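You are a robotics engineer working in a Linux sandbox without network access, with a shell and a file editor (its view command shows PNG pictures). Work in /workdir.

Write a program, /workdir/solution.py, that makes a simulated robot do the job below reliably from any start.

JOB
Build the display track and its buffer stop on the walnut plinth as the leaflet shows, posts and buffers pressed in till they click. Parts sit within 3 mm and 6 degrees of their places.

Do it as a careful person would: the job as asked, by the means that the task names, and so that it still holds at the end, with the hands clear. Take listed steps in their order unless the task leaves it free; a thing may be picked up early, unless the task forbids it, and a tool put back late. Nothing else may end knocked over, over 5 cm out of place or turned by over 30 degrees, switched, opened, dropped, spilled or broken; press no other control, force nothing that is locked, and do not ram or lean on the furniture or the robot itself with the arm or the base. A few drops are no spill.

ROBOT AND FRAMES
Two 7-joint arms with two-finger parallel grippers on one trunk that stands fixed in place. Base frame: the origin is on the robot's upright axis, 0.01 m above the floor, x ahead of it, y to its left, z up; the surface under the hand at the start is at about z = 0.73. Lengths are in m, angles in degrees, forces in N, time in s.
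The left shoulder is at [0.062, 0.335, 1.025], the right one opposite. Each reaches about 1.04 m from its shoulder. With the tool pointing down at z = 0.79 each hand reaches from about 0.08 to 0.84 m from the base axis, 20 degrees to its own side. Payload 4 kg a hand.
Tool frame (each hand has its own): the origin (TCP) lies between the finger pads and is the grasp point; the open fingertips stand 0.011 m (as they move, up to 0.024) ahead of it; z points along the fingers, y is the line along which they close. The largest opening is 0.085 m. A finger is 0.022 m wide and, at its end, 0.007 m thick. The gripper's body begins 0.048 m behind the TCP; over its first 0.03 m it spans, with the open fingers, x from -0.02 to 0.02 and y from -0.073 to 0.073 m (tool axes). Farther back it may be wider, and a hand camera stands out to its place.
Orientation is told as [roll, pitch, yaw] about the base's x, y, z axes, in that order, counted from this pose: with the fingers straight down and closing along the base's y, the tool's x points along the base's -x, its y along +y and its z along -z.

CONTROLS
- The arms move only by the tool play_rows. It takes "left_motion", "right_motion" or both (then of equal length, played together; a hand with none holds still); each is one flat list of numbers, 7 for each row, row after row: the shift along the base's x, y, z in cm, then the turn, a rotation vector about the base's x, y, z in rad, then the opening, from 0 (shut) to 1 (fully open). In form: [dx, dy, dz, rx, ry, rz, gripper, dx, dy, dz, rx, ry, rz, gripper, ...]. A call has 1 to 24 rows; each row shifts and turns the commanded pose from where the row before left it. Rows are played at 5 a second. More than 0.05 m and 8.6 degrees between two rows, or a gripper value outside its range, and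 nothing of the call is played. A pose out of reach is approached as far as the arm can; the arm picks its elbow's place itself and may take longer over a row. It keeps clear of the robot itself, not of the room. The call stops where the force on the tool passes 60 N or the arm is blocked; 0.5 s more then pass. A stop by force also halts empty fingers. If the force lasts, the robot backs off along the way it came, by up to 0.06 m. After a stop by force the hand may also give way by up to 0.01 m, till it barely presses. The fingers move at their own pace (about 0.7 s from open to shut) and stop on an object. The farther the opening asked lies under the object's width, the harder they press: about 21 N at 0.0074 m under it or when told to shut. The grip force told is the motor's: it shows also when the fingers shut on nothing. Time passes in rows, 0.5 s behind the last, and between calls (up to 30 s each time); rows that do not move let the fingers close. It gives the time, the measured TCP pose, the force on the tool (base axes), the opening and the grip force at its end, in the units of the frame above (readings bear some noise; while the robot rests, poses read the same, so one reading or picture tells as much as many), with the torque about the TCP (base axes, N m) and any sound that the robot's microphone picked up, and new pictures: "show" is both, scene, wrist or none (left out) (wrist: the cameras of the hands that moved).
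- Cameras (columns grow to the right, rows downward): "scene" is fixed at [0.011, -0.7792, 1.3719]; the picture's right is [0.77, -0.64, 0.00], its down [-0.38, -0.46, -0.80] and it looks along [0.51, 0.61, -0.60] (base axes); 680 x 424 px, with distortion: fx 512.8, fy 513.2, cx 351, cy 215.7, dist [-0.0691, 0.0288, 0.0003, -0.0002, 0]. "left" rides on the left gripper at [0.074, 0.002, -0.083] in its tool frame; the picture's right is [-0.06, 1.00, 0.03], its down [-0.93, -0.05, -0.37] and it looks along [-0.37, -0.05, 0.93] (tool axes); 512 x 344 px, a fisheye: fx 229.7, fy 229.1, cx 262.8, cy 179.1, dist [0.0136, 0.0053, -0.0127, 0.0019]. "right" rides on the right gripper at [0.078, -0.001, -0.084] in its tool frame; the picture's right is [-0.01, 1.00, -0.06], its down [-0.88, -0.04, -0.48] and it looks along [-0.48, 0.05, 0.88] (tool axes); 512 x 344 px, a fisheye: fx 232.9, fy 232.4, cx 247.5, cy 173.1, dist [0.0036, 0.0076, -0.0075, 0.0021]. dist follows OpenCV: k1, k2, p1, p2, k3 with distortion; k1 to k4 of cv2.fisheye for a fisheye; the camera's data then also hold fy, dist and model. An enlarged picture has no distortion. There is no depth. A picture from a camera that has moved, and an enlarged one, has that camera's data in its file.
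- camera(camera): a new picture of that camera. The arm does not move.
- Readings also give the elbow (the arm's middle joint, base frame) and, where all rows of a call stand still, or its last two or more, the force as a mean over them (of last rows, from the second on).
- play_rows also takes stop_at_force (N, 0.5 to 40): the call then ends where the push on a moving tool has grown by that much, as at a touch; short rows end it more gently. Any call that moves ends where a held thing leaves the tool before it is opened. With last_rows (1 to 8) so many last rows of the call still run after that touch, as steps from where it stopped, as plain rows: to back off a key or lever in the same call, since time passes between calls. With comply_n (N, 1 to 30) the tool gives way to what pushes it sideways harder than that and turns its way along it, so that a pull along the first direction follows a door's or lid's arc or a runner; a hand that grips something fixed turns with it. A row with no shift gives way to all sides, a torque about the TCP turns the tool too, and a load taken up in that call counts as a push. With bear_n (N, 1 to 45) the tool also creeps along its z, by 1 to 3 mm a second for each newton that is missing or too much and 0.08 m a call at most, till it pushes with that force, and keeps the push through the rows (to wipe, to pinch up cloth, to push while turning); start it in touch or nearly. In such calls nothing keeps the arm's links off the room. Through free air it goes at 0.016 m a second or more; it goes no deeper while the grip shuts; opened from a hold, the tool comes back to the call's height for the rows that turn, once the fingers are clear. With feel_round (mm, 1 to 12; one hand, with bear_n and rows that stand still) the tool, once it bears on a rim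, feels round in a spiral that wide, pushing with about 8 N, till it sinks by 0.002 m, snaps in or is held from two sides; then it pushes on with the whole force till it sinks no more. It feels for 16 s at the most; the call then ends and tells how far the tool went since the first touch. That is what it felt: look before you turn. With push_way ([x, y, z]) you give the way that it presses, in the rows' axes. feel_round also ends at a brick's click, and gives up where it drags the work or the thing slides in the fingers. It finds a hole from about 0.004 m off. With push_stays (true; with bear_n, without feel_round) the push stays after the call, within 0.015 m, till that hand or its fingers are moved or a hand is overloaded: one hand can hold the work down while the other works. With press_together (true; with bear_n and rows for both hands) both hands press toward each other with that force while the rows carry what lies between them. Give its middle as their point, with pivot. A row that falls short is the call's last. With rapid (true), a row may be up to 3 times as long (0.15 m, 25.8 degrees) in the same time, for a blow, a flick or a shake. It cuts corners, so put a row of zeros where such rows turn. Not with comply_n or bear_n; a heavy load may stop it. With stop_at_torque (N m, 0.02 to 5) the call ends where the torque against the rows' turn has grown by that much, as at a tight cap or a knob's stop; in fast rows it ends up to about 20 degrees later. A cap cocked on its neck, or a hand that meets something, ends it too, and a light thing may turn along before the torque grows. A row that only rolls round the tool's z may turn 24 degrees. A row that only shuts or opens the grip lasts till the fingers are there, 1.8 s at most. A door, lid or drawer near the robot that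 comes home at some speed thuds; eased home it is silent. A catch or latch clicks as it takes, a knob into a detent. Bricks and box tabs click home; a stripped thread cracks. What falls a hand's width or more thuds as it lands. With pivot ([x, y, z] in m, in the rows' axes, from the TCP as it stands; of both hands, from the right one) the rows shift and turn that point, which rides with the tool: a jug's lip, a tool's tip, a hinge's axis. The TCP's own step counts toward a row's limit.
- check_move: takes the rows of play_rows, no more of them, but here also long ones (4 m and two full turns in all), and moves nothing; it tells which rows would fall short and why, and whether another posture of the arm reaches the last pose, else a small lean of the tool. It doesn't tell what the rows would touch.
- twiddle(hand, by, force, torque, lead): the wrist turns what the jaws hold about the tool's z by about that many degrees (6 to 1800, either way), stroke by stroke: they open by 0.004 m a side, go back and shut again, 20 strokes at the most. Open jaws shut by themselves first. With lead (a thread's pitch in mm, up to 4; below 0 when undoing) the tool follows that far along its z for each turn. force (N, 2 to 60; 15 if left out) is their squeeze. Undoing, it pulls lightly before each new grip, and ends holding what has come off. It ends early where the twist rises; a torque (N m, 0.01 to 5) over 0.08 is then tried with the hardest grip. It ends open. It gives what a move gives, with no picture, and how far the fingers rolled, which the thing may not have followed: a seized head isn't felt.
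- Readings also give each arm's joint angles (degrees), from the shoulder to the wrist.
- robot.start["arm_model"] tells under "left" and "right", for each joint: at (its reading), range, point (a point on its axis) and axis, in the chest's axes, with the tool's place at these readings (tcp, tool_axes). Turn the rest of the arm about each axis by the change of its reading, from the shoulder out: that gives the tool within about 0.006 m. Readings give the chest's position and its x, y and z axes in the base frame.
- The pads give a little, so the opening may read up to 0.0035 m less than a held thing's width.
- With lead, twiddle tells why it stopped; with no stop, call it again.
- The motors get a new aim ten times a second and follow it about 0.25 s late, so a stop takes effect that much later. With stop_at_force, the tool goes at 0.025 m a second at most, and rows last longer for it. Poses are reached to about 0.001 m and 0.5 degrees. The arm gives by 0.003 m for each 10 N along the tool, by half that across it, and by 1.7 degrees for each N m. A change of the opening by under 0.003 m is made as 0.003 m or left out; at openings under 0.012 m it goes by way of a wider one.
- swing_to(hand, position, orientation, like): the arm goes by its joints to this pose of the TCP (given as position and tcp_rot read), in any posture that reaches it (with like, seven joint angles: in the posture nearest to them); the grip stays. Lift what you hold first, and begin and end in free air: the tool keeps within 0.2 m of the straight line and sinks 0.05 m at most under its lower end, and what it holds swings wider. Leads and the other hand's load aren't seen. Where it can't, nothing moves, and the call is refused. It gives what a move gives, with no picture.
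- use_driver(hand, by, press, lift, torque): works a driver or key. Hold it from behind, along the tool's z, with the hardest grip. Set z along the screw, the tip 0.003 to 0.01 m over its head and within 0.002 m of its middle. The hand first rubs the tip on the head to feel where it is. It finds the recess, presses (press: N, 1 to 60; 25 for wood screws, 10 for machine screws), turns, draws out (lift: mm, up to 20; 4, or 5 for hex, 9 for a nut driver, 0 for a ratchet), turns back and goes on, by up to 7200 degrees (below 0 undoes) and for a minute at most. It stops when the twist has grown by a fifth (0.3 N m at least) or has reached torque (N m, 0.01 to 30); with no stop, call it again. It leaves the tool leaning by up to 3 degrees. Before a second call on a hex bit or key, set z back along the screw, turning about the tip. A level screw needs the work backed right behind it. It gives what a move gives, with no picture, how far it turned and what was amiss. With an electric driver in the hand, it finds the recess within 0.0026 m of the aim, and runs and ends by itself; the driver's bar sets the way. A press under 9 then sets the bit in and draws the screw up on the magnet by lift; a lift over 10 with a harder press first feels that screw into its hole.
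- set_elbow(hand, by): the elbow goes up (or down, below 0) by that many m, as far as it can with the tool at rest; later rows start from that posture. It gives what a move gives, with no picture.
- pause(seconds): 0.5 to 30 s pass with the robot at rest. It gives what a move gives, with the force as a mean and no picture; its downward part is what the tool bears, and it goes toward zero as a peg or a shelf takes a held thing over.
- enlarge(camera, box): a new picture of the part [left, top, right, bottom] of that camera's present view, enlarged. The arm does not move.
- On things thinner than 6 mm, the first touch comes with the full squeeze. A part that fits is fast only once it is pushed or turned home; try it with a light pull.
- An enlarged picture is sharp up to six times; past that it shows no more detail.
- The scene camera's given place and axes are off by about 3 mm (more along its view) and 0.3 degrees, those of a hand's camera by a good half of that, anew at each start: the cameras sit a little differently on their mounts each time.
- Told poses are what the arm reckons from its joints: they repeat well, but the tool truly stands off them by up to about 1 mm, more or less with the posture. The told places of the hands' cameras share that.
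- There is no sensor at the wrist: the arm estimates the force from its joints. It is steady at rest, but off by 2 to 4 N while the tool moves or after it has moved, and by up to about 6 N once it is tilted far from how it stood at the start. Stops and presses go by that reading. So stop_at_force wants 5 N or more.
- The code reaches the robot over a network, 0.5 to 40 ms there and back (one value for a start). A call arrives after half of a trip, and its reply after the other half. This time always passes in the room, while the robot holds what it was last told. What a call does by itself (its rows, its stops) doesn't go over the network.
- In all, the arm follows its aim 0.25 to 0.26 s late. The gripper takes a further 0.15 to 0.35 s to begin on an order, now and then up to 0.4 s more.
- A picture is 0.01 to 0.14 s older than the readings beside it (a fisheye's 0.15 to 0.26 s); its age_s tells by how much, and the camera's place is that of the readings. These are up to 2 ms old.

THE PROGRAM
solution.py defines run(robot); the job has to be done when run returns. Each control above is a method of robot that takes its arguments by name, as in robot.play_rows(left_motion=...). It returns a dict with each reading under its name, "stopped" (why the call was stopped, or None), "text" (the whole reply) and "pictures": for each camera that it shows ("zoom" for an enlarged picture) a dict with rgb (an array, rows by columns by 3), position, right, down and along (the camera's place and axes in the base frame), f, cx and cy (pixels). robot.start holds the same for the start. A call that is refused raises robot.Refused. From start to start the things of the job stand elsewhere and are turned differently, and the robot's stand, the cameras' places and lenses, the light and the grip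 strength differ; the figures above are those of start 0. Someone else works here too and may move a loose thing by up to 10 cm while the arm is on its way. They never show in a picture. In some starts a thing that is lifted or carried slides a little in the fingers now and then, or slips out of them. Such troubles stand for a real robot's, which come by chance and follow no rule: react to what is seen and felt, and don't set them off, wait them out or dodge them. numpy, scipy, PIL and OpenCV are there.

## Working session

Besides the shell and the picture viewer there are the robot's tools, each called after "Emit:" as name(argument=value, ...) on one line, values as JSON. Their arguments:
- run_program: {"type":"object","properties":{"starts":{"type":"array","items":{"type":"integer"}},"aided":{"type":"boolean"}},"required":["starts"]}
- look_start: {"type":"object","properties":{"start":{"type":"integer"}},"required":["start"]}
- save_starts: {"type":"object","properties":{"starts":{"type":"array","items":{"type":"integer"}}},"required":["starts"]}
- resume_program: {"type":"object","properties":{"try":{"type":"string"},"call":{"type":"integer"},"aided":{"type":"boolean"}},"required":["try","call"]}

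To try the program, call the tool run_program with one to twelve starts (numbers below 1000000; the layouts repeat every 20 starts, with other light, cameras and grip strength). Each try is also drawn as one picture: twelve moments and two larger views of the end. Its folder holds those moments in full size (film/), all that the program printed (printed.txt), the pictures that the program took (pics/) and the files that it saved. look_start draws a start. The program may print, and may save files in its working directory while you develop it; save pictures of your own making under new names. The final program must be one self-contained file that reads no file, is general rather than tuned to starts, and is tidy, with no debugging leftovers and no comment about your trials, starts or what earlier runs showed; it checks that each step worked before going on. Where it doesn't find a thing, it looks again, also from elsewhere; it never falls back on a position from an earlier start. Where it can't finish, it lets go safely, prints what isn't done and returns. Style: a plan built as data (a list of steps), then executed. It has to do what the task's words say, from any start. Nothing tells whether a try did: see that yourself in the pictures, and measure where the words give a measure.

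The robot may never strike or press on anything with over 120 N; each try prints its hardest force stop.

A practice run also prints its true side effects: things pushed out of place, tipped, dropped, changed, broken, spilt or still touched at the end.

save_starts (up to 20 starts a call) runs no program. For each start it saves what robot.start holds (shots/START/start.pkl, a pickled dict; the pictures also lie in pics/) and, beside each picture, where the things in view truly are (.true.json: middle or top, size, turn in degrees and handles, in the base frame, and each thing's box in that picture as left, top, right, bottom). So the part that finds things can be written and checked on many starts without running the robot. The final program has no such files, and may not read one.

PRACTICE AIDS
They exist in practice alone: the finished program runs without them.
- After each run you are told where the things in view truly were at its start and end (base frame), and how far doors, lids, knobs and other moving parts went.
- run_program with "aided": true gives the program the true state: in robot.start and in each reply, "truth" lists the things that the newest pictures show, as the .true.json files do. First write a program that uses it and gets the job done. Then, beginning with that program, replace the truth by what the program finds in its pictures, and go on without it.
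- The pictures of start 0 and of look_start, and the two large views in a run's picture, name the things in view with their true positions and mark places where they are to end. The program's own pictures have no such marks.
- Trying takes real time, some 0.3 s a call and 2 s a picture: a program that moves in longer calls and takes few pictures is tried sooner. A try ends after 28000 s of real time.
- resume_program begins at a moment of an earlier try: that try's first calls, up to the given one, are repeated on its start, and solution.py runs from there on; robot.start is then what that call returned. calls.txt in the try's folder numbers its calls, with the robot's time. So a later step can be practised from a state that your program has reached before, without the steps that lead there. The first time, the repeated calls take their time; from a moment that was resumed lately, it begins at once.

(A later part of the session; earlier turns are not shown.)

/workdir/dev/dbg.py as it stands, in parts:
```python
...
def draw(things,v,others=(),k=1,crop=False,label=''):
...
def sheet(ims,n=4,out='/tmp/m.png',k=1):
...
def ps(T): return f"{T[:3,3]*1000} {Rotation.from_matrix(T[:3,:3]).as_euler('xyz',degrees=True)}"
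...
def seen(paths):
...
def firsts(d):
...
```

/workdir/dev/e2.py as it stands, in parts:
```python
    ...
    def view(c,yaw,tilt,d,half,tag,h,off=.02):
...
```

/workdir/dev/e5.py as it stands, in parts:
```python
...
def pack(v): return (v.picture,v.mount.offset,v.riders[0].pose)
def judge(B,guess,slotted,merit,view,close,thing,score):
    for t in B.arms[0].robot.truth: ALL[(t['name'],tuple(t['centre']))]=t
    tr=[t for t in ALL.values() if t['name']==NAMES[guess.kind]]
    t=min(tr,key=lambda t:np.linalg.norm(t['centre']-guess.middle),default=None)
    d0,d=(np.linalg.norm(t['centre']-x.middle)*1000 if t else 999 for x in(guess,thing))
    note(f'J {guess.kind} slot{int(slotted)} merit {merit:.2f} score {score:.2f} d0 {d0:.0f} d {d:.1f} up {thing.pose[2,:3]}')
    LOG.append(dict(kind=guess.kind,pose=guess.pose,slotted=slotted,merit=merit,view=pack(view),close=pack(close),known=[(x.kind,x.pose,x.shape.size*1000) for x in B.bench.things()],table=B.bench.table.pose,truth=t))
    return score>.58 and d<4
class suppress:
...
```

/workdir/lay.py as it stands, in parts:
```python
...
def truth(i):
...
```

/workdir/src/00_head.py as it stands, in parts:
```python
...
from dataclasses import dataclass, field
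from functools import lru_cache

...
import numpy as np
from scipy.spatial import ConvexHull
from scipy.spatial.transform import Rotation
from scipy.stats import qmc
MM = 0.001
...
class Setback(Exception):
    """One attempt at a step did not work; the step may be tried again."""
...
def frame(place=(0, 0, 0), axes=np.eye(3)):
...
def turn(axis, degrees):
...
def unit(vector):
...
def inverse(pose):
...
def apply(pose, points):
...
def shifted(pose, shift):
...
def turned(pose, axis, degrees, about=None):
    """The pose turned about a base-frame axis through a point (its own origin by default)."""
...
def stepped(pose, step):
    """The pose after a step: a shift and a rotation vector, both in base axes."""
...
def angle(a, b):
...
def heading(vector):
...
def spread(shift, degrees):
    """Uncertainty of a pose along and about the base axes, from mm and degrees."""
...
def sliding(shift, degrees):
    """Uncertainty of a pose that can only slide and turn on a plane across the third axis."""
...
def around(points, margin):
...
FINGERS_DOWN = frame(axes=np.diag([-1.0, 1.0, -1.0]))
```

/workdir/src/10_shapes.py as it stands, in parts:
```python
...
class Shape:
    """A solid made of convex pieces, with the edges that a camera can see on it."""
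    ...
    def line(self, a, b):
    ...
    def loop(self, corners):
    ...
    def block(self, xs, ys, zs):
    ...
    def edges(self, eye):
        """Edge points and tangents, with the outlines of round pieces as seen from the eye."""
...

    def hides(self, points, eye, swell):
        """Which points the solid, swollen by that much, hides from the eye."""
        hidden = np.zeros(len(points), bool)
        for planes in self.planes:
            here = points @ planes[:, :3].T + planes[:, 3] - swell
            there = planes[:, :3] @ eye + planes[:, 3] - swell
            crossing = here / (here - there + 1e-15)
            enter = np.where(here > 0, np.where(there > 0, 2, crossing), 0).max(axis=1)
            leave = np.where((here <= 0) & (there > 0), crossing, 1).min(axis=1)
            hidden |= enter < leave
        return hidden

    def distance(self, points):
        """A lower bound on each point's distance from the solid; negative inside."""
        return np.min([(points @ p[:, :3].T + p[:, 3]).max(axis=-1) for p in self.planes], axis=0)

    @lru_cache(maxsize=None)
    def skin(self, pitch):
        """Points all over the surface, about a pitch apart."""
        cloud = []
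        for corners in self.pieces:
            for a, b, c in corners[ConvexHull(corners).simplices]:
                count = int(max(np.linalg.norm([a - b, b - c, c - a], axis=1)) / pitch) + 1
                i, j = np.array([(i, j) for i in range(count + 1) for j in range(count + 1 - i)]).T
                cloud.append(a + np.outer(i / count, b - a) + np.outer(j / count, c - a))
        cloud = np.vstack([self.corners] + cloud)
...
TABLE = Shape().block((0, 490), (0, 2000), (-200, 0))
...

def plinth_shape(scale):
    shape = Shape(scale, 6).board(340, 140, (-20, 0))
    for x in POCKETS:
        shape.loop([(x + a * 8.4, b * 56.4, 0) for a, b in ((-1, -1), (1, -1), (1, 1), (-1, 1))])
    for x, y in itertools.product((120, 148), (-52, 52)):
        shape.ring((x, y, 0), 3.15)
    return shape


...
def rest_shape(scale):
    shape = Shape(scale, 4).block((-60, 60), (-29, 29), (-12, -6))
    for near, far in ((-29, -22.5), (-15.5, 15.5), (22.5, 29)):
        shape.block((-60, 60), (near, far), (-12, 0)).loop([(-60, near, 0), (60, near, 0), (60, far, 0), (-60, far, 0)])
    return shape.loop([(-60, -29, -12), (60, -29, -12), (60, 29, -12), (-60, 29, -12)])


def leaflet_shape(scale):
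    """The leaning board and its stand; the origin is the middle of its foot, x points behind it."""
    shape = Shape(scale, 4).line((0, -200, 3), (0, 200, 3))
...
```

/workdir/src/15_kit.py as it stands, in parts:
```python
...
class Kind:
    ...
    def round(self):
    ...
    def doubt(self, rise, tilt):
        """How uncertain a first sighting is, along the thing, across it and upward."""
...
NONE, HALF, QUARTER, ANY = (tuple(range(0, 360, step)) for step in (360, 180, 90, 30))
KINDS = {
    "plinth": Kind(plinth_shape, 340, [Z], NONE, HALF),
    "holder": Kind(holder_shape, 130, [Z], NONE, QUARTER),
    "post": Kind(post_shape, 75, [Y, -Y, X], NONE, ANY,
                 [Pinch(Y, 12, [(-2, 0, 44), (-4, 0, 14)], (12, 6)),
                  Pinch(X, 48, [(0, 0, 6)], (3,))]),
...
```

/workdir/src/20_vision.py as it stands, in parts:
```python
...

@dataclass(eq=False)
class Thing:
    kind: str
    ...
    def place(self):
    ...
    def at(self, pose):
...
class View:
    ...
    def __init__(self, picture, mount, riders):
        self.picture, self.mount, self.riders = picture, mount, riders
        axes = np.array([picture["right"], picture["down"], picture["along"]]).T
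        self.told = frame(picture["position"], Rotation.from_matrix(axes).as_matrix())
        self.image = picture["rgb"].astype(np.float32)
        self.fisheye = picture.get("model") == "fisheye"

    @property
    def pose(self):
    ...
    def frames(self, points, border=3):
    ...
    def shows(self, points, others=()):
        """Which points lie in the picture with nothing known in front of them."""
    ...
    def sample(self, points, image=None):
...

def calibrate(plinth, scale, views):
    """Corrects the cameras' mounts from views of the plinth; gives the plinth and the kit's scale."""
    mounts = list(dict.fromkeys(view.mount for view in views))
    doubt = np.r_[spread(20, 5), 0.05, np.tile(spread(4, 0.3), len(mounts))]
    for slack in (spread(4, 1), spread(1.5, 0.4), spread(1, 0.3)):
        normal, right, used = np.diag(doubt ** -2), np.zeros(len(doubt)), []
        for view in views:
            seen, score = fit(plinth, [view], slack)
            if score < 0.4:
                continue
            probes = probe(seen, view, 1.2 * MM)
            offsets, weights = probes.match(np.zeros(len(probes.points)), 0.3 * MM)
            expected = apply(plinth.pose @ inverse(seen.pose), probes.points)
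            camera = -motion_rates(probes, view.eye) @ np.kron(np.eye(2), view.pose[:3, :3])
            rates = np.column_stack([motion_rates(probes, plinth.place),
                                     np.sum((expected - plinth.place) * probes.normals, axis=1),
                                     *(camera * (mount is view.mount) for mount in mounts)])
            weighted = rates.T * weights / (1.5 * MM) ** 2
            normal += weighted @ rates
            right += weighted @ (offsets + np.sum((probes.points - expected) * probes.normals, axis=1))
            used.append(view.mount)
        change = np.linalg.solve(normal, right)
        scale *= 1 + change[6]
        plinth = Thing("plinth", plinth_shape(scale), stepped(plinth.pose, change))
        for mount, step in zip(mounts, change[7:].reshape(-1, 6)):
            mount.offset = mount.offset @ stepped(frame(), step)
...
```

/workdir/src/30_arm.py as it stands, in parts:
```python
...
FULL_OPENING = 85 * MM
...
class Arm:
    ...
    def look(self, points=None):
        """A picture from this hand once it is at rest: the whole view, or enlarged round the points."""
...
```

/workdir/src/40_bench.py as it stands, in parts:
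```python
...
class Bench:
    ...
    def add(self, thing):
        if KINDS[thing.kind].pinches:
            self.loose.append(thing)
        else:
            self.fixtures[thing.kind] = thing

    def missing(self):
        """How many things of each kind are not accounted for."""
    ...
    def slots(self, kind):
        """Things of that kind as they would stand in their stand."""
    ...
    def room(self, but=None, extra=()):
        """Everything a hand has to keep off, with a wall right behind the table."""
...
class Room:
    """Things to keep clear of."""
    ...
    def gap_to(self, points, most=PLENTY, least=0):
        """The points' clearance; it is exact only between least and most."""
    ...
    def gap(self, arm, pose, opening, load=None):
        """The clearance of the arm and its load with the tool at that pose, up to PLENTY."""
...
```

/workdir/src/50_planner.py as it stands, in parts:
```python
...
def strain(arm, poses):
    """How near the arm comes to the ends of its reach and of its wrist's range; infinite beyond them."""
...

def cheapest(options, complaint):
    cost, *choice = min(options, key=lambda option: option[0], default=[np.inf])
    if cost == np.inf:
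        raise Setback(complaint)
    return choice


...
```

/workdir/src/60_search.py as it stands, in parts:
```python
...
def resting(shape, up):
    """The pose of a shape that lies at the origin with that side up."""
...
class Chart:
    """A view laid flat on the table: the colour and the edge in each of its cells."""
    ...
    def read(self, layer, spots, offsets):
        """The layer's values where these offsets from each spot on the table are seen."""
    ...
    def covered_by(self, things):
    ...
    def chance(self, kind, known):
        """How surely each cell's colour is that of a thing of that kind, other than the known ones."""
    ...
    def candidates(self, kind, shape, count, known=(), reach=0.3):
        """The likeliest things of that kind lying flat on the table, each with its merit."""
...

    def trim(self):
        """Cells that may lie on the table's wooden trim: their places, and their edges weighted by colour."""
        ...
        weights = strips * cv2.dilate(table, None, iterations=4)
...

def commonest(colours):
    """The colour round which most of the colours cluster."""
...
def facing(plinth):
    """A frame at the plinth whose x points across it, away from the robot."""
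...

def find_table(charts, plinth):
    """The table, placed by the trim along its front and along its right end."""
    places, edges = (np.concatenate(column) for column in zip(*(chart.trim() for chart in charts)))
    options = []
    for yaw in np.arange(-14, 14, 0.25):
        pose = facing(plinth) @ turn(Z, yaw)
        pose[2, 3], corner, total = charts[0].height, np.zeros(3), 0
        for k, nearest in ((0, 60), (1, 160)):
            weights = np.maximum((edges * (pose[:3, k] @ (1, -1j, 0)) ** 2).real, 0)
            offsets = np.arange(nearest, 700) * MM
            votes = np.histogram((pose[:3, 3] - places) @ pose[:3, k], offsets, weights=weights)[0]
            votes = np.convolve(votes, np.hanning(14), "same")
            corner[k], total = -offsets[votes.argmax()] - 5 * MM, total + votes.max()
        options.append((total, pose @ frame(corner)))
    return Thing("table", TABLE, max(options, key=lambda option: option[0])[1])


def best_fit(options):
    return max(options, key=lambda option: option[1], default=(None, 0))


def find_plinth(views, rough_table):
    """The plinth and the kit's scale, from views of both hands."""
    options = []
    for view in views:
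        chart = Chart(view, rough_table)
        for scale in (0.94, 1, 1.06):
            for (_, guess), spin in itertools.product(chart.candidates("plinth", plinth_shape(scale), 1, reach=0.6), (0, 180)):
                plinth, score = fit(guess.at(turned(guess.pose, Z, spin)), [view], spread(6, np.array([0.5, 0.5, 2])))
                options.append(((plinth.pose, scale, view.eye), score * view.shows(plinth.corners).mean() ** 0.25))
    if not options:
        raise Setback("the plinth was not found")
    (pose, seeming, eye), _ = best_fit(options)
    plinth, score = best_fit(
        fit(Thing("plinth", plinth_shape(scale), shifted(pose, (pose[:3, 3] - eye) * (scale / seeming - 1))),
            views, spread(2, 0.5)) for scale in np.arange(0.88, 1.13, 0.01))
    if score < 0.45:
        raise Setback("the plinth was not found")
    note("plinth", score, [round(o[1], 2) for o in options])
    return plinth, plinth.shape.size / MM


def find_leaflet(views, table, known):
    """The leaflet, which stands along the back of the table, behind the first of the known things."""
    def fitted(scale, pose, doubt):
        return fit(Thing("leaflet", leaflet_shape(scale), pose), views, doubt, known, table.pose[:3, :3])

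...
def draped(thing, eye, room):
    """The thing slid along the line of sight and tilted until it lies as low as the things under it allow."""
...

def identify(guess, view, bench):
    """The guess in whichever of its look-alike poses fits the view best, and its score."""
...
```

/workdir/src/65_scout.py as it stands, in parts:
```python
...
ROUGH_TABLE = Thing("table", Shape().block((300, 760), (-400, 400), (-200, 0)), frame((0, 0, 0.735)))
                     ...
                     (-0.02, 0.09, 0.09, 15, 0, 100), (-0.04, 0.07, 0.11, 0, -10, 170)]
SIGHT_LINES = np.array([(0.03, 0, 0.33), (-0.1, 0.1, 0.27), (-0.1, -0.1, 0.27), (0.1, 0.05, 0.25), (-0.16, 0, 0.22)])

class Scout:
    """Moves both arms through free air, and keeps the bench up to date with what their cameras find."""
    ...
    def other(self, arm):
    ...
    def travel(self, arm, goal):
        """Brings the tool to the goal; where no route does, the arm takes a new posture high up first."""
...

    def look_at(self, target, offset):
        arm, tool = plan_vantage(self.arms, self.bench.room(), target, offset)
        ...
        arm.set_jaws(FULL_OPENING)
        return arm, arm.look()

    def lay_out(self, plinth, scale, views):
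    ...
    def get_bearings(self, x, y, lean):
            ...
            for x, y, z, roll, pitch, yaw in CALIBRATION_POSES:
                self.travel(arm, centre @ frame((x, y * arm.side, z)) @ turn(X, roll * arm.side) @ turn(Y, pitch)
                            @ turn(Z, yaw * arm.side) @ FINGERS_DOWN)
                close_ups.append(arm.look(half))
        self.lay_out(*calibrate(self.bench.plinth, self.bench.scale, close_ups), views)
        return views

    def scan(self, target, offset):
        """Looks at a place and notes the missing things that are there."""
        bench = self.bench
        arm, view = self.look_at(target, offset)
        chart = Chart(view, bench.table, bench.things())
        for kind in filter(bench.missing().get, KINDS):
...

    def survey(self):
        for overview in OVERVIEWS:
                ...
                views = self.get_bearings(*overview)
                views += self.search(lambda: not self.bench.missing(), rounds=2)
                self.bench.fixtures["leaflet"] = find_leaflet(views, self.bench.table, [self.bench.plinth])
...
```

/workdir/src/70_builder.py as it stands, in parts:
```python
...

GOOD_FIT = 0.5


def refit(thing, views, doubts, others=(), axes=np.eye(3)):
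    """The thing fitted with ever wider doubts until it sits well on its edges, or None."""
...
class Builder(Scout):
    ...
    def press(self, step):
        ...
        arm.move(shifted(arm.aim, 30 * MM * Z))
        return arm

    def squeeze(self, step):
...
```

View /tmp/m.png

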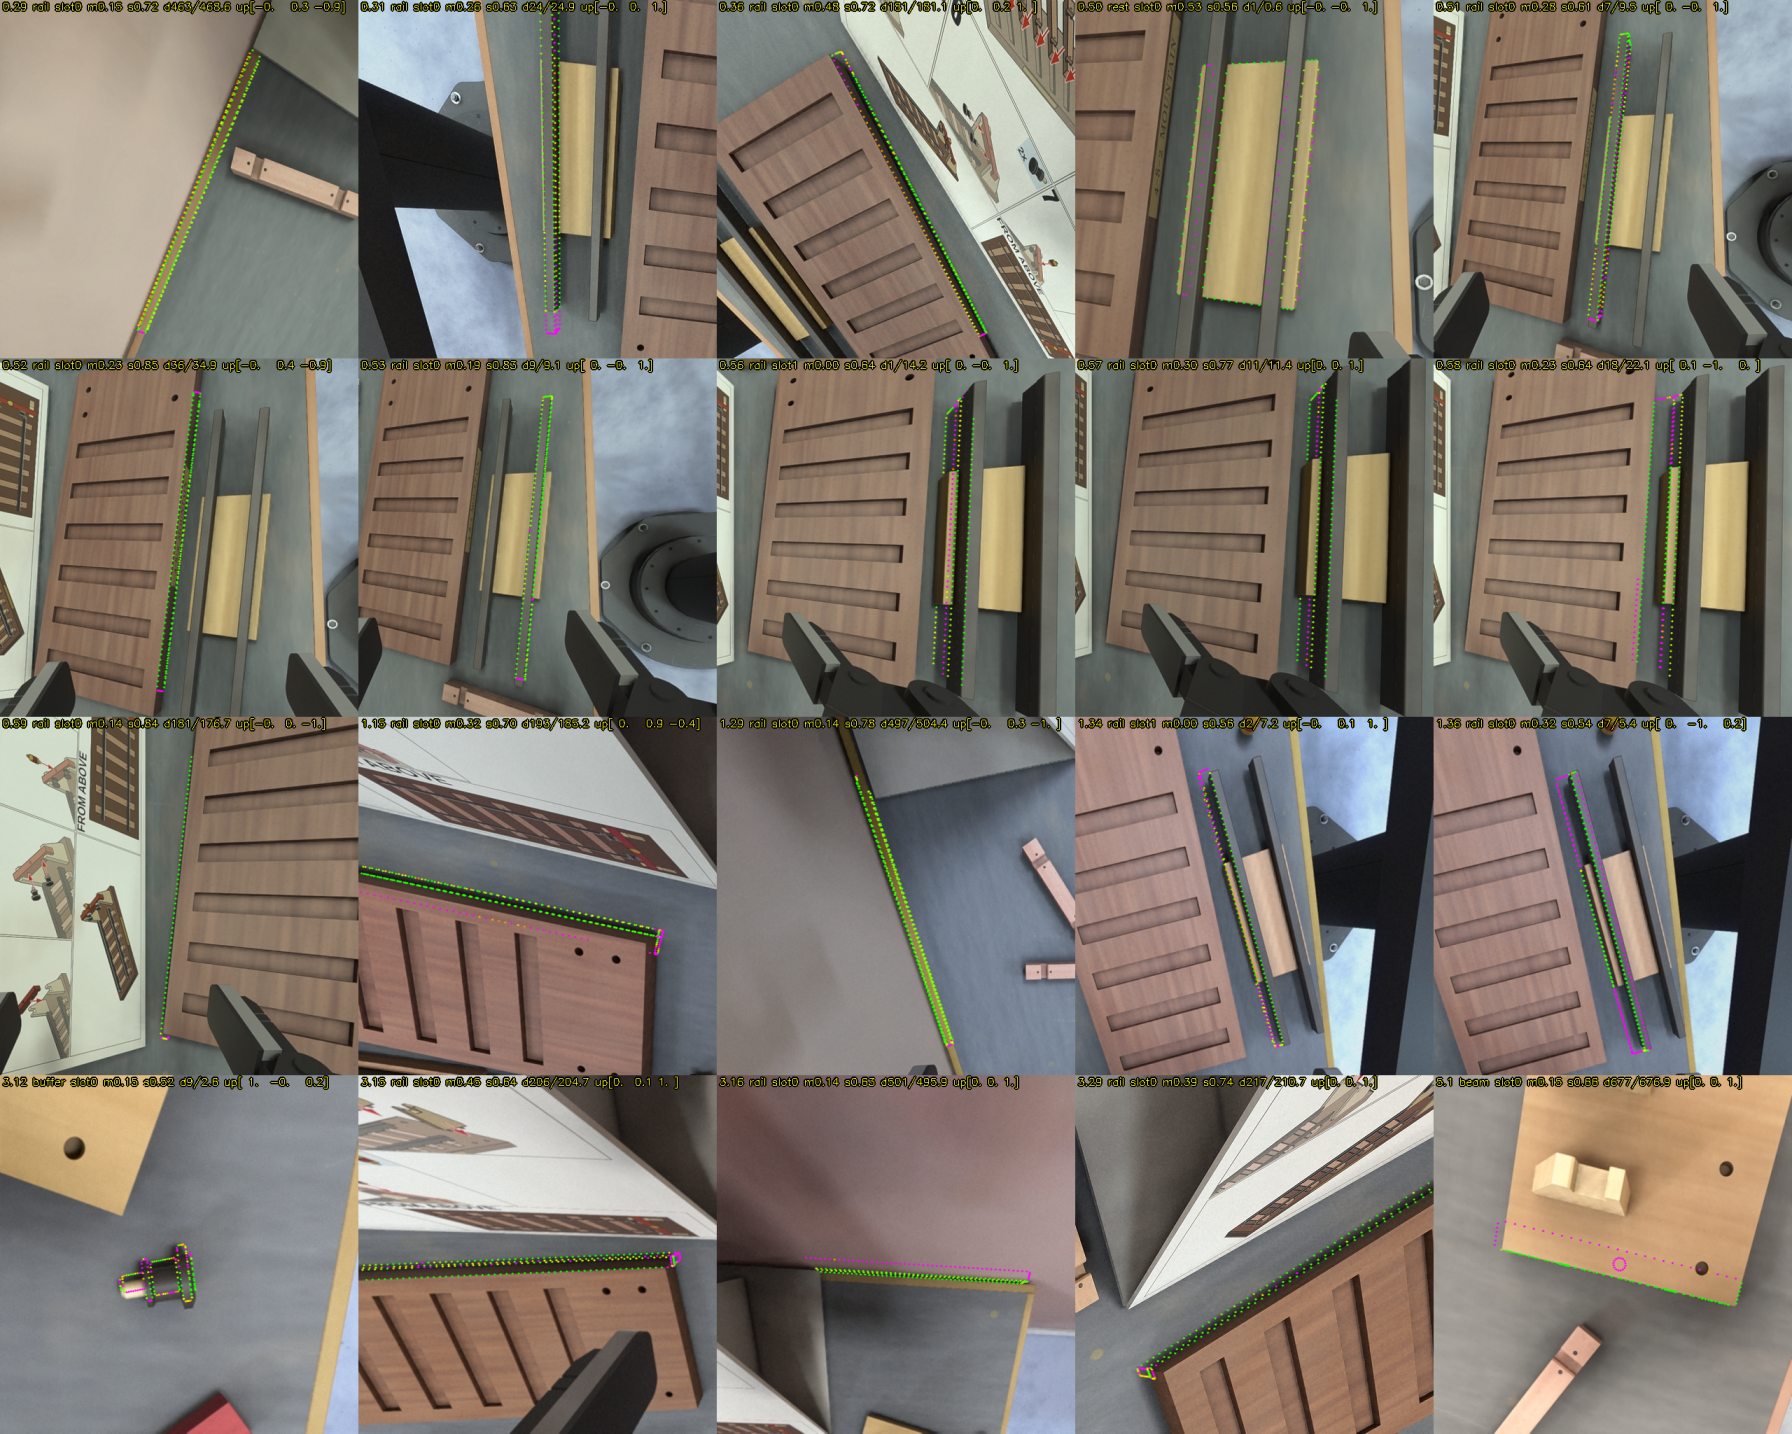

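```bash
cd /workdir && python3 - <<'E'
s=open('src/20_vision.py').read()
a=s.index('@dataclass\nclass Probes'); b=s.index('def calibrate')
s=s[:a]+'''PEAKS = 6


@dataclass
class Probes:
    """Points on a thing's edges, each with the picture's edges found across it and its share in the vote."""
    points: np.ndarray
    normals: np.ndarray
    offsets: np.ndarray
    strengths: np.ndarray
    grain: np.ndarray
    shares: np.ndarray

    @staticmethod
    def joined(sets):
        return Probes(*(np.concatenate(column) for column in zip(*(vars(s).values() for s in sets))))

    def match(self, moved, blur):
        """For probes moved that far along their normals: each one's best edge and how well it is met."""
        misses = (self.offsets - np.float32(moved)[..., None]) / np.float32(np.maximum(blur, self.grain))[:, None]
        weights = self.strengths * np.exp(-0.5 * np.minimum(misses ** 2, 60))
        best = weights.argmax(axis=-1)
        return self.offsets[np.arange(len(self.offsets)), best], np.take_along_axis(weights, best[..., None], -1)[..., 0]


def probe(thing, view, reach, others=()):
    """Looks across each visible edge point of the thing, that far to either side, for edges."""
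    eye = apply(inverse(thing.pose), view.eye)
    points, tangents = thing.shape.edges(eye)
    keep = view.frames(apply(thing.pose, points))
    keep[keep] = ~thing.shape.hides(points[keep], eye, -0.12 * MM)
    points, tangents = apply(thing.pose, points[keep]), tangents[keep] @ thing.pose[:3, :3].T
    normals = np.cross(tangents, unit(points - view.eye))
    keep = view.shows(points, others) & (np.linalg.norm(normals, axis=1) > 0.3)
    points, tangents, normals = points[keep], tangents[keep], unit(normals[keep])
    if not len(points):
        return Probes(points, normals, np.zeros((0, PEAKS)), np.zeros((0, PEAKS)), np.zeros(0), np.zeros(0))
    pixel = np.median(np.linalg.norm(points - view.eye, axis=1)) / view.picture["f"]
    pace = max(0.7 * pixel, reach / 25)
    count = int(max(reach / pace, 4)) + 2
    across = points[:, None] + np.arange(-count, count + 1)[:, None] * pace * normals[:, None]
    image = view.blurred(round(0.5 + 0.4 * pace / pixel, 1))
    shades = np.mean([view.sample(across + k * pace * tangents[:, None], image) for k in (-2, 0, 2)], axis=0)
    shades = 100 * np.log(shades + 50)
    slope = np.linalg.norm(shades[:, 2:] - shades[:, :-2], axis=-1)
    before, here, after = slope[:, :-2], slope[:, 1:-1], slope[:, 2:]
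    peaks = np.where((here > before) & (here >= after), here, 0)
    fine = 0.5 * (after - before) / np.maximum(2 * here - before - after, 1e-6)
    where = (np.arange(2 - count, count - 1) + np.clip(fine, -0.5, 0.5)) * pace
    best = np.argsort(-peaks, axis=1)[:, :PEAKS]
    peaks, where = np.take_along_axis(peaks, best, 1), np.take_along_axis(where, best, 1)
    return Probes(points, normals, np.float32(where), peaks ** 2 / (peaks ** 2 + 6.0 ** 2),
                  np.full(len(points), 1.3 * pace), shares(points, tangents, normals, view.eye, 2.5 * pace))


def shares(points, tangents, normals, eye, width):
    """Edges that fall together in the picture share one vote."""
    near, far = np.nonzero(cdist(unit(points - eye), unit(points - eye)) < 0.02)
    gaps = points[far] - points[near]
    beside = (np.abs(np.sum(gaps * normals[near], axis=1)) < width) & (np.abs(np.sum(normals[far] * normals[near], axis=1)) > 0.95)
    same = beside & (np.linalg.norm(np.cross(gaps, tangents[near]), axis=1) < 0.6 * MM)
    return np.bincount(near, same) / np.bincount(near, beside)


def settle(probes, rates, doubt, blur, tries=1, pull=0.0):
    """Changes of the unknowns that lay the probes on edges: the best one, and up to two rivals.

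    rates tells how each unknown moves each probe, doubt how uncertain each unknown is,
    and pull where its expected value lies.
    """
    rates = rates * doubt
    pull = pull / doubt
    guesses = np.random.default_rng(0).uniform(-1.5, 1.5, (tries, len(doubt)))
    guesses[0] = 0
    for width in blur * np.array([1, 1, 0.7, 0.5, 0.35, 0.25, 0.15, 0]):
        offsets, weights = probes.match(guesses @ rates.T, width)
        weights = 0.2 * weights * probes.shares / np.maximum(width, probes.grain) ** 2
        weighted = weights[:, None, :] * rates.T
        guesses = np.linalg.solve(weighted @ rates + np.eye(len(doubt)),
                                  weighted @ offsets[..., None] + pull[:, None])[..., 0]
    merits = probes.match(guesses @ rates.T, 0)[1] @ probes.shares - 0.5 * ((guesses - pull) ** 2).sum(axis=1)
    kept = []
    for k in np.argsort(-merits):
        distinct = all(np.abs(rates @ (guesses[k] - other)).max() > blur / 2 for other in kept)
        if not kept or len(kept) < 3 and distinct and merits[k] > 0.88 * merits.max():
            kept.append(guesses[k])
    return np.array(kept) * doubt


def motion_rates(probes, centre):
    return np.hstack([probes.normals, np.cross(probes.points - centre, probes.normals)])


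def best_fit(options):
    return max(options, key=lambda option: option[1], default=(None, 0))


def fit(thing, views, doubt, others=(), axes=np.eye(3)):
    """The thing moved onto its edges in the views, and a score from 0 to 1.

    doubt is the uncertainty of its pose, along and about the given axes. The score is made of the
    share of all edges found, and the share found of those that pin down its loosest motion.
    """
    radius = np.linalg.norm(thing.corners - thing.middle, axis=1).max()
    reach = 2 * np.hypot(doubt[:3].max(), radius * doubt[3:].max())
    basis = np.kron(np.eye(2), axes)

    def refine(thing, moved, spans):
        centre = thing.middle
        probes = Probes.joined([probe(thing, view, spans[0], others) for view in views])
        if len(probes.points) < 20:
            return thing, 0.0
        rates = motion_rates(probes, centre) @ basis
        steps = settle(probes, rates, doubt, spans[0] / 4, 60 if spans[0] == reach else 1, -moved)
        things = [thing.at(stepped(frame(centre), basis @ step) @ frame(-centre) @ thing.pose) for step in steps]
        if spans[1:]:
            return best_fit(refine(thing, moved + step, spans[1:]) for thing, step in zip(things, steps))
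        met = probes.match(rates @ steps[0], 0.3 * MM)[1] * probes.shares
        share = met.sum() / probes.shares.sum()
        rates = rates / np.repeat((1, radius), 3)
        weakest = eigvalsh(rates.T * met @ rates + 0.5 * share * np.eye(6), rates.T * probes.shares @ rates + 0.5 * np.eye(6))[0]
        things[0].dbg = share, weakest
        return things[0], (share + weakest) / 2 - 0.004 * np.sum(((moved + steps[0]) / doubt) ** 2)

    return refine(thing, np.zeros(6), (reach, reach / 3, min(reach / 4, 1.2 * MM)))


'''+s[b:]
s=s.replace('''        self.fisheye = picture.get("model") == "fisheye"
''','''        self.blurred = lru_cache(maxsize=6)(partial(cv2.GaussianBlur, self.image, (0, 0)))
''')
s=s.replace("weighted = rates.T * weights / (1.5 * MM) ** 2","weighted = rates.T * weights * probes.shares / (1.3 * MM) ** 2")
s=s.replace('''    def hides(self, points, eye, swell):
        back = inverse(self.pose)
        return self.shape.hides(apply(back, points), apply(back, eye), swell)
''','''    def hides(self, points, eye, swell):
        back = inverse(self.pose)
        return self.shape.hides(apply(back, points), apply(back, eye), swell)
''')
open('src/20_vision.py','w').write(s)
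s=open('src/00_head.py').read()
s=s.replace('import lru_cache','import lru_cache, partial').replace('from scipy.spatial import ConvexHull\n','from scipy.linalg import eigvalsh\nfrom scipy.spatial import ConvexHull\nfrom scipy.spatial.distance import cdist\n')
open('src/00_head.py','w').write(s)
s=open('src/60_search.py').read()
a=s.index('def best_fit'); b=s.index('def find_plinth'); s=s[:a]+s[b:]
open('src/60_search.py','w').write(s)
s=open('src/10_shapes.py').read()
s=s.replace('''        shape.block((-60, 60), (near, far), (-12, 0)).loop([(-60, near, 0), (60, near, 0), (60, far, 0), (-60, far, 0)])
    return shape.loop''','''        shape.block((-60, 60), (near, far), (-12, 0))
        for x in (-60, 60):
            shape.line((x, near, 0), (x, far, 0))
    for y in (-29, 29):
        shape.line((-60, y, 0), (60, y, 0))
    return shape.loop''').replace('shape = Shape(scale, 4).block((-60, 60), (-29, 29), (-12, -6))','shape = Shape(scale).block((-60, 60), (-29, 29), (-12, -6))')
s=s.replace('''        hidden = np.zeros(len(points), bool)
''','''        hidden = np.zeros(len(points), bool)
        ends, corners = np.vstack([points, eye]), self.corners
        if np.any(ends.min(axis=0) > corners.max(axis=0) + swell) or np.any(ends.max(axis=0) < corners.min(axis=0) - swell):
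            return hidden
''')
open('src/10_shapes.py','w').write(s)
E
cat > dev/t_ident.py <<'E'
exec(open('dev/dbg.py').read()); import collections
R=collections.defaultdict(list); ims=[]; t0=time.time()
for e in seen(sys.argv[1:]):
    g,v,b=e['guess'],e['close'],e['b']
    if not e['truth'] and g.kind in('holder','rest'): continue
    if not v.shows(g.corners).all(): continue
    t,s=fit(g,[v],sliding(np.array([3,1.5])[0],1),b.things(),g.pose[:3,:3]) if e['slotted'] else identify(g,v,b)
    d0,d=(np.linalg.norm(e['truth']['centre']-x.middle)*1000 if e['truth'] else 999 for x in(g,t))
    c='true' if d<4 else 'near' if d0<25 else 'false'; a=getattr(t,'dbg',(0,0)); R[(g.kind,c)].append((int(s*100),int(a[0]*100),int(a[1]*100)))
    if (c=='true')!=(s>.48): ims.append(draw([t],v,b.things(),label=f"{e['tag']} {g.kind} slot{int(e['slotted'])} m{e['merit']:.2f} s{s:.2f} d{d0:.0f}/{d:.0f} up{t.pose[2,:3].round(1)}"))
for k in sorted(R): print(k,len(R[k]),' '.join('%d:%d/%d'%x for x in (sorted(R[k])[:9] if k[1]=='true' else sorted(R[k])[-7:])))
print(len(ims),time.time()-t0)
if ims: sheet(ims[:15],5,k=.7)
E
export OMP_NUM_THREADS=1 OPENBLAS_NUM_THREADS=1; python3 - runs/011_start{0,1,3,5,7}/seen.pkl < dev/t_ident.py
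```

```text
('beam', 'false') 2 25:36/14 35:43/27
('beam', 'true') 5 72:83/61 79:82/75 79:83/75 79:85/73 88:90/87
('buffer', 'false') 7 17:20/14 22:27/16 23:29/17 24:27/21 24:30/19 25:30/19 25:30/20
('buffer', 'near') 1 20:23/17
('buffer', 'true') 11 41:47/34 62:66/57 63:72/54 64:73/55 67:78/56 69:76/63 70:77/62 73:79/67 73:80/67
('holder', 'true') 3 75:88/61 79:93/66 92:94/90
('lantern', 'false') 4 14:24/4 23:32/15 29:39/19 39:48/30
('lantern', 'true') 5 71:78/64 73:79/66 77:83/71 77:83/72 82:84/80
('post', 'false') 3 14:20/8 22:26/20 23:33/14
('post', 'true') 9 56:70/43 63:73/53 64:76/52 65:72/59 68:82/54 69:74/66 71:84/58 72:79/65 82:83/80
('rail', 'false') 53 40:57/22 40:65/16 42:76/9 44:58/30 45:83/7 53:66/40 62:83/42
('rail', 'near') 7 18:24/13 21:23/18 25:44/6 36:61/12 37:59/16 40:41/39 46:81/13
('rail', 'true') 10 47:49/45 58:63/54 59:63/56 60:66/53 63:68/59 65:66/64 70:72/68 72:74/70 74:77/72
('rest', 'true') 5 56:71/41 61:71/51 66:78/53 69:80/59 72:80/64
('sleeper', 'false') 1 18:30/7
('sleeper', 'true') 28 66:73/58 68:74/62 69:75/63 69:77/61 71:84/58 73:81/65 73:82/65 74:83/64 75:81/69
4 53.294594287872314
```

View /tmp/m.png

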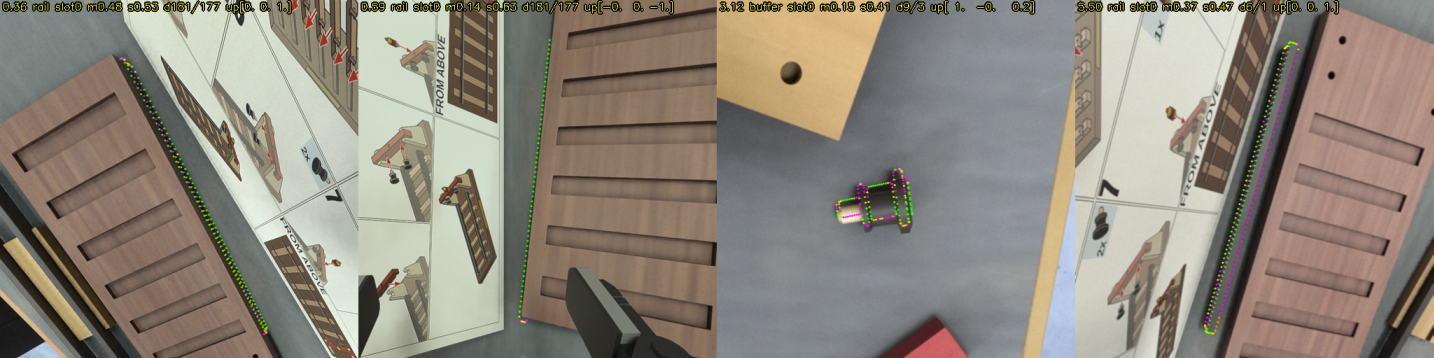

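```bash
cd /workdir && python3 - <<'E'
s=open('src/60_search.py').read()
a=s.index('    def trim(self)'); b=s.index('def commonest')
s=s[:a]+'''    def trim(self, inward):
        """The places where wood gives way to the table's colour in that direction, with their weights."""
        trim, table = self.likelihood("trim"), self.likelihood("table")
        trim, table = (self.open * likelihood / (trim + table + 1) for likelihood in (trim, table))
        step = np.rint(2 * inward[1::-1]).astype(int)
        weights = np.roll(trim, step, (0, 1)) * np.roll(table, -step, (0, 1))
        return self.grid[weights > 0.2], weights[weights > 0.2]


'''+s[b:]
a=s.index('def find_table'); b=s.index('def find_leaflet')
s=s[:a]+'''def find_table(charts, plinth):
    """The table, placed by the wooden trim along its front and along its right end."""
    ahead = facing(plinth)
    ahead[2, 3] = charts[0].height
    trims = [[np.concatenate(column) for column in zip(*(chart.trim(ahead[:3, k]) for chart in charts))] for k in (0, 1)]
    options = []
    for yaw in np.arange(-14, 14, 0.25):
        pose, corner, total = ahead @ turn(Z, yaw), np.zeros(3), 0
        for k, (places, weights) in enumerate(trims):
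            offsets = np.arange(80 * (k + 1), 700) * MM
            votes = np.histogram((pose[:3, 3] - places) @ pose[:3, k], offsets, weights=weights)[0]
            votes = np.convolve(votes, np.hanning(14), "same")
            corner[k], total = -offsets[votes.argmax()] - 8 * MM, total + votes.max()
        options.append((Thing("table", TABLE, pose @ frame(corner)), total))
    return best_fit(options)[0]


def find_plinth(views, rough_table):
    """The plinth and the kit's scale, from views of both hands."""
    def sized(plinth, scale, eye):
        """The plinth at another scale, but looking the same from the eye."""
        farther = scale * MM / plinth.shape.size - 1
        return Thing("plinth", plinth_shape(scale), shifted(plinth.pose, (plinth.place - eye) * farther))

    options = []
    for view in views:
        sightings = []
        for _, guess in Chart(view, rough_table).candidates("plinth", plinth_shape(1), 1, reach=0.6):
            for scale, spin, nearer in itertools.product(np.arange(0.9, 1.13, 0.03), HALF, (-8, 0, 8)):
                pose = turned(guess.pose, Z, spin) @ frame(nearer * MM * Y)
                sightings.append(fit(Thing("plinth", plinth_shape(scale), pose), [view], spread(6, np.array([0.3, 0.3, 1.5]))))
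        for plinth, _ in sorted(sightings, key=lambda sighting: -sighting[1])[:2]:
            options += [fit(sized(plinth, scale, view.eye), views, spread(2.5, 0.4)) for scale in np.arange(0.9, 1.11, 0.01)]
    plinth, score = best_fit(options)
    note("plinth", score)
    if score < 0.35:
        raise Setback("the plinth was not found")
    return plinth, plinth.shape.size / MM


'''+s[b:]
s=s.replace('''        return fit(Thing("leaflet", leaflet_shape(scale), pose), views, doubt, known, table.pose[:3, :3])''','''        return fit(Thing("leaflet", leaflet_shape(scale), pose), views, doubt * (1, 1, 0.1, 0.1, 0.1, 1), known)''')
s=s.replace('''    if score < 0.45:
        raise Setback("the leaflet''','''    if score < 0.3:
        raise Setback("the leaflet''')
a=s.index('def identify')
s=s[:a]+'''def identify(guess, views, bench, heaped):
    """The guess in whichever of its look-alike poses fits the views best, and its score.

    If heaped, it may lie on top of other things.
    """
    kind, known, eye = KINDS[guess.kind], bench.things(), views[0].eye
    ray = (eye - guess.middle) / (eye - guess.middle)[2]
    nearest = max(kind.ups, key=lambda up: guess.pose[2, :3] @ up)
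    ahead = turn(Z, heading((guess.pose @ inverse(resting(guess.shape, nearest)))[:3, 0]))
    options = [fit(guess, views, kind.doubt(3, 7), known, ahead[:3, :3])] if views[1:] else []
    for up in kind.ups:
        for spin in NONE if kind.round and abs(up[2]) == 1 else kind.turns:
            flat = guess.at(frame(bench.height * Z) @ ahead @ turn(Z, spin) @ resting(guess.shape, up))
            flat.pose = shifted(flat.pose, guess.middle - flat.middle + (flat.middle - guess.middle)[2] * ray)
            sunk = -Room(known).gap_to(apply(flat.pose, flat.shape.skin(4 * MM)), 0, -7 * MM)
            if sunk < 7 * MM:
                options.append(fit(flat, views, kind.doubt(0.7, 1), known, ahead[:3, :3]))
            if sunk > 2 * MM and heaped:
                options.append(fit(draped(flat, eye, bench.room()), views, kind.doubt(3, 7), known, ahead[:3, :3]))
    options.sort(key=lambda option: -option[1])
    return best_fit(fit(thing, views, kind.doubt(1 + heaped, 2 + 3 * heaped) * 0.7, known, ahead[:3, :3])
                    for thing, _ in options[:3])


'''
open('src/60_search.py','w').write(s)
s=open('src/10_shapes.py').read()
s=s.replace('def plinth_shape','@lru_cache(maxsize=None)\ndef plinth_shape')
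open('src/10_shapes.py','w').write(s)
s=open('src/20_vision.py').read()
s=s.replace('''            if score < 0.4:
                continue
''','''            note("cal", round(score, 2))
            if score < 0.5:
                continue
''').replace('for slack in (spread(4, 1), spread(1.5, 0.4), spread(1, 0.3)):','for slack in (spread(5, 1), spread(2.5, 0.5), spread(1, 0.3)):')
open('src/20_vision.py','w').write(s)

s=open('src/65_scout.py').read()
s=s.replace('''                self.travel(arm, centre @ frame((x, y * arm.side, z)) @ turn(X, roll * arm.side) @ turn(Y, pitch)
                            @ turn(Z, yaw * arm.side) @ FINGERS_DOWN)
                close_ups.append(arm.look(half))
''','''                wish = (centre @ frame((x, y * arm.side, z)) @ turn(X, roll * arm.side) @ turn(Y, pitch)
                        @ turn(Z, yaw * arm.side) @ FINGERS_DOWN)
                with suppress(Setback):
                    self.travel(arm, within_reach(arm, self.bench.room(), wish, half.mean(axis=0)))
                    close_ups.append(arm.look(half))
''')
a=s.index('    def scan('); b=s.index('    def survey')
s=s[:a]+'''    def scan(self, target, offset, thorough):
        """Looks at a place and notes the missing things that are there.

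        A thorough scan also tries things lying on top of others, and takes a second look at doubtful ones.
        """
        bench = self.bench
        arm, view = self.look_at(target, offset)
        chart, doubtful = Chart(view, bench.table, bench.things()), []
        for kind in KINDS:
            for guess, slotted in self.guesses(kind, chart):
                if bench.missing()[kind] and self.in_sight(guess, view, slotted):
                    close_up = arm.look(around(guess.corners, 15 * MM))
                    thing, score = (fit(guess, [close_up], sliding(3, 1), bench.things()) if slotted
                                    else identify(guess, [close_up], bench, thorough))
                    judge(self, guess, slotted, view, close_up, thing, score)
                    if score > SURE_FIT and (slotted or thing.corners[:, 2].min() < bench.height + 2 * MM):
                        bench.add(thing)
                    elif score > POOR_FIT and thorough:
                        doubtful.append((score, thing, close_up))
        for _, guess, close_up in sorted(doubtful, key=lambda entry: -entry[0])[:3]:
            if bench.missing()[guess.kind]:
                self.confirm(guess, close_up)
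        return view

    def guesses(self, kind, chart):
        """Where missing things of a kind may be: in their stand, or where the chart suggests."""
        bench = self.bench
        yield from ((slot, True) for slot in bench.slots(kind))
        if bench.missing()[kind]:
            found = chart.candidates(kind, bench.shapes[kind], bench.missing()[kind] + 2, bench.things())
            yield from ((guess, False) for merit, guess in found if merit > 0.08)

    def in_sight(self, guess, view, slotted):
        alike = [thing for thing in self.bench.things() if thing.kind in (guess.kind, "leaflet")]
        return (view.frames(guess.corners).all() and angle(view.eye - guess.middle, Z) < 50
                and view.shows(apply(guess.pose, guess.shape.core()), alike).mean() > 0.6)

    def confirm(self, guess, first):
        """Takes a second look at a doubtful thing from another side, and notes it if it is there."""
        lines = SIGHT_LINES[1:] @ self.bench.table.pose[:3, :3].T
        line = min(lines, key=lambda line: abs(angle(line, first.eye - guess.middle) - 35))
        arm = self.go_look(guess.middle, 0.85 * line)
        views = [first, arm.look(around(guess.corners, 15 * MM))]
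        thing, score = identify(guess, views, self.bench, True)
        judge(self, guess, 2, first, views[1], thing, score)
        if score > GOOD_FIT:
            self.bench.add(thing)

    def search(self, done, hint=None, lines=SIGHT_LINES, thorough=True):
        """Looks near the hint first and then all over the work place, from several sides, until done."""
        table = self.bench.table.pose
        middle = apply(inverse(table), self.bench.plinth.place)[1]
        spots = [apply(table, np.array([x, middle + y, 0])) for x, y in SEARCH_SPOTS]
        looks = [(spot, line) for line in lines for spot in spots]
        if hint is not None:
            looks[:0] = [(hint, line) for line in lines[:3]]
        views = []
        for target, line in looks:
            if done():
                break
            with suppress(Setback):
                views.append(self.scan(target, table[:3, :3] @ line, thorough))
        return views

'''+s[b:]
s=s.replace('rounds=2)','lines=SIGHT_LINES[:2], thorough=False)')
s=s.replace('''    def look_at(self, target, offset):''','''    def go_look(self, target, offset):''').replace('''        return arm, arm.look()
''','''        return arm
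''').replace('''        arm, view = self.look_at(target, offset)
''','''        arm = self.go_look(target, offset)
        view = arm.look()
''').replace('self.in_sight(guess, view, slotted)','self.in_sight(guess, view)').replace('def in_sight(self, guess, view, slotted)','def in_sight(self, guess, view)')
s=s.replace('SIGHT_LINES = np','''SEARCH_SPOTS = [(0.12, 0), (0.14, -0.31), (0.36, -0.31), (0.14, 0.33), (0.36, 0.33), (0.28, 0), (0.25, 0.55)]
POOR_FIT, GOOD_FIT, SURE_FIT = 0.33, 0.45, 0.54
SIGHT_LINES = np''')
open('src/65_scout.py','w').write(s)
s=open('src/70_builder.py').read()
s=s.replace('GOOD_FIT = 0.5\n\n\n','')
open('src/70_builder.py','w').write(s)
s=open('src/50_planner.py').read()
s=s.replace('''def cheapest(''','''def within_reach(arm, room, wish, target):
    """A free pose that the arm reaches, from which the target looks much as from the wished one."""
    across = np.cross(Z, arm.linkage.shoulder - target)
    poses = [(lean + 0.4 * abs(roll), turned(wish @ turn(Z, roll), across, lean, target))
             for lean, roll in itertools.product(range(0, 50, 8), (0, -20, 20))]
    return cheapest([(cost + strain(arm, [pose]), pose) for cost, pose in poses
                     if room.gap(arm, pose, FULL_OPENING) > 18 * MM], "the hand cannot get there")[0]


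def cheapest(''')
open('src/50_planner.py','w').write(s)
s=open('src/40_bench.py').read()
s=s.replace('''        if KINDS[thing.kind].pinches:
''','''        """Notes a thing, unless something else is known to be in its place."""
        core = apply(thing.pose, thing.shape.core())
        if np.mean(np.min([other.distance(core) for other in self.things()], axis=0) < 0) > 0.15:
            return
        if KINDS[thing.kind].pinches:
''')
open('src/40_bench.py','w').write(s)
s=open('dev/e5.py').read()
s=s.replace('slotted,merit,view','slotted,view').replace("    for t in B.arms[0].robot.truth: ALL","    merit=0; thing=thing or guess\n    for t in B.arms[0].robot.truth: ALL")
open('dev/e5.py','w').write(s)
E
cat > /tmp/a.py <<'E'
exec(open('dev/dbg.py').read()); from lay import truth
note=lambda *a:print('  ',*a)
for i in range(8):
    t0=time.time(); vs=firsts(f'runs/011_start{i}'); T=[t for t in truth(i) if 'plinth' in t['name']][0]
    p,s=find_plinth(vs,ROUGH_TABLE); S=Scout.__new__(Scout); S.lay_out(p,s,vs)
    print(i,(p.middle-T['centre'])*1000,round(heading(p.pose[:3,0])-T['yaw'],1),round(s-T['size'][0]/.34,3),ps(inverse(S.bench.table.pose)@p.pose),time.time()-t0)
E
export OMP_NUM_THREADS=1 OPENBLAS_NUM_THREADS=1; python3 - < /tmp/a.py
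```

```text
   plinth 0.5688155817889312
   leaflet 0.7714228219592987 0.0009900000000000002 [307.95 429.13  -0.  ] [0.   0.   0.35]
0 [-0.41 -0.68 -1.82] -0.2 0.014 [194.  437.   21.4] [ -0.39  -0.02 -96.75] 13.793131589889526
   plinth 0.6465668850551851
   leaflet 0.7657231702999034 0.0010400000000000001 [284.7  420.43  -0.  ] [-0.    0.    0.17]
1 [-1.27 -1.99  0.53] -0.0 0.001 [169.  423.   19.2] [ -0.09  -0.05 -88.75] 13.352254390716553
   plinth 0.3069869370732147Traceback (most recent call last):
  File "<stdin>", line 5, in <module>
  File "<string>", line 1446, in find_plinth
Setback: the plinth was not found
```

```bash
cd /workdir && cat > /tmp/a.py <<'E'
exec(open('dev/dbg.py').read()); from lay import truth
ims=[]
for i in (2,6,4):
    vs=firsts(f'runs/011_start{i}'); T=[t for t in truth(i) if 'plinth' in t['name']][0]; s=T['size'][0]/.34
    tp=Thing('plinth',plinth_shape(s),frame([*T['centre'][:2],T['foot_top_z'][1]])@turn(Z,T['yaw']))
    for v in vs:
        t0=time.time(); ch=Chart(v,ROUGH_TABLE); m,g=ch.candidates('plinth',plinth_shape(1),1,reach=.6)[0]; t1=time.time()
        f,sc=fit(tp,[v],spread(2,.3))
        print(i,m,ps(inverse(tp.pose)@g.pose),sc,f.dbg,t1-t0,time.time()-t1)
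        im=cv2.cvtColor((ch.chance('plinth',[])*255).astype(np.uint8),cv2.COLOR_GRAY2BGR); im[...,2]=ch.covered_by([g])*255
        ims+=[im,draw([f],v,k=2,crop=True)]
sheet(ims,4,k=.7)
E
export OMP_NUM_THREADS=1 OPENBLAS_NUM_THREADS=1; python3 - < /tmp/a.py
```

```text
2 0.06386476110924381 [129.36 -46.23 -14.  ] [ 0.    0.   92.68] 0.687319581936122 (np.float64(0.7295434847628558), np.float64(0.6650350958748676)) 0.253939151763916 0.023743152618408203
2 0.10727635954183881 [ 48.07  36.09 -14.  ] [  0.     0.   178.68] 0.6724363462819408 (np.float64(0.7284530551312731), np.float64(0.6249563766367618)) 0.22336483001708984 0.027286529541015625
6 0.20819090626283177 [-1.51 11.43 -8.  ] [  0.     0.   179.81] 0.7021925942920163 (np.float64(0.7467504224594503), np.float64(0.6611791724879906)) 0.23570561408996582 0.03698325157165527
6 0.2009407710497051 [ 2.38 12.56 -8.  ] [  0.     0.   179.81] 0.6544633306051364 (np.float64(0.7076457809175608), np.float64(0.618982427303837)) 0.23476004600524902 0.03894853591918945
4 0.14035622284968916 [-54.15   8.56  -9.  ] [  0.     0.   179.09] 0.6540743080827217 (np.float64(0.6920290269807832), np.float64(0.6254881737863349)) 0.23281288146972656 0.025130271911621094
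4 0.061741230835707976 [-98.35 -70.41  -9.  ] [  0.     0.   106.77] 0.5630903747378518 (np.float64(0.621655387324354), np.float64(0.5184394455524115)) 0.22709965705871582 0.02524542808532715
```

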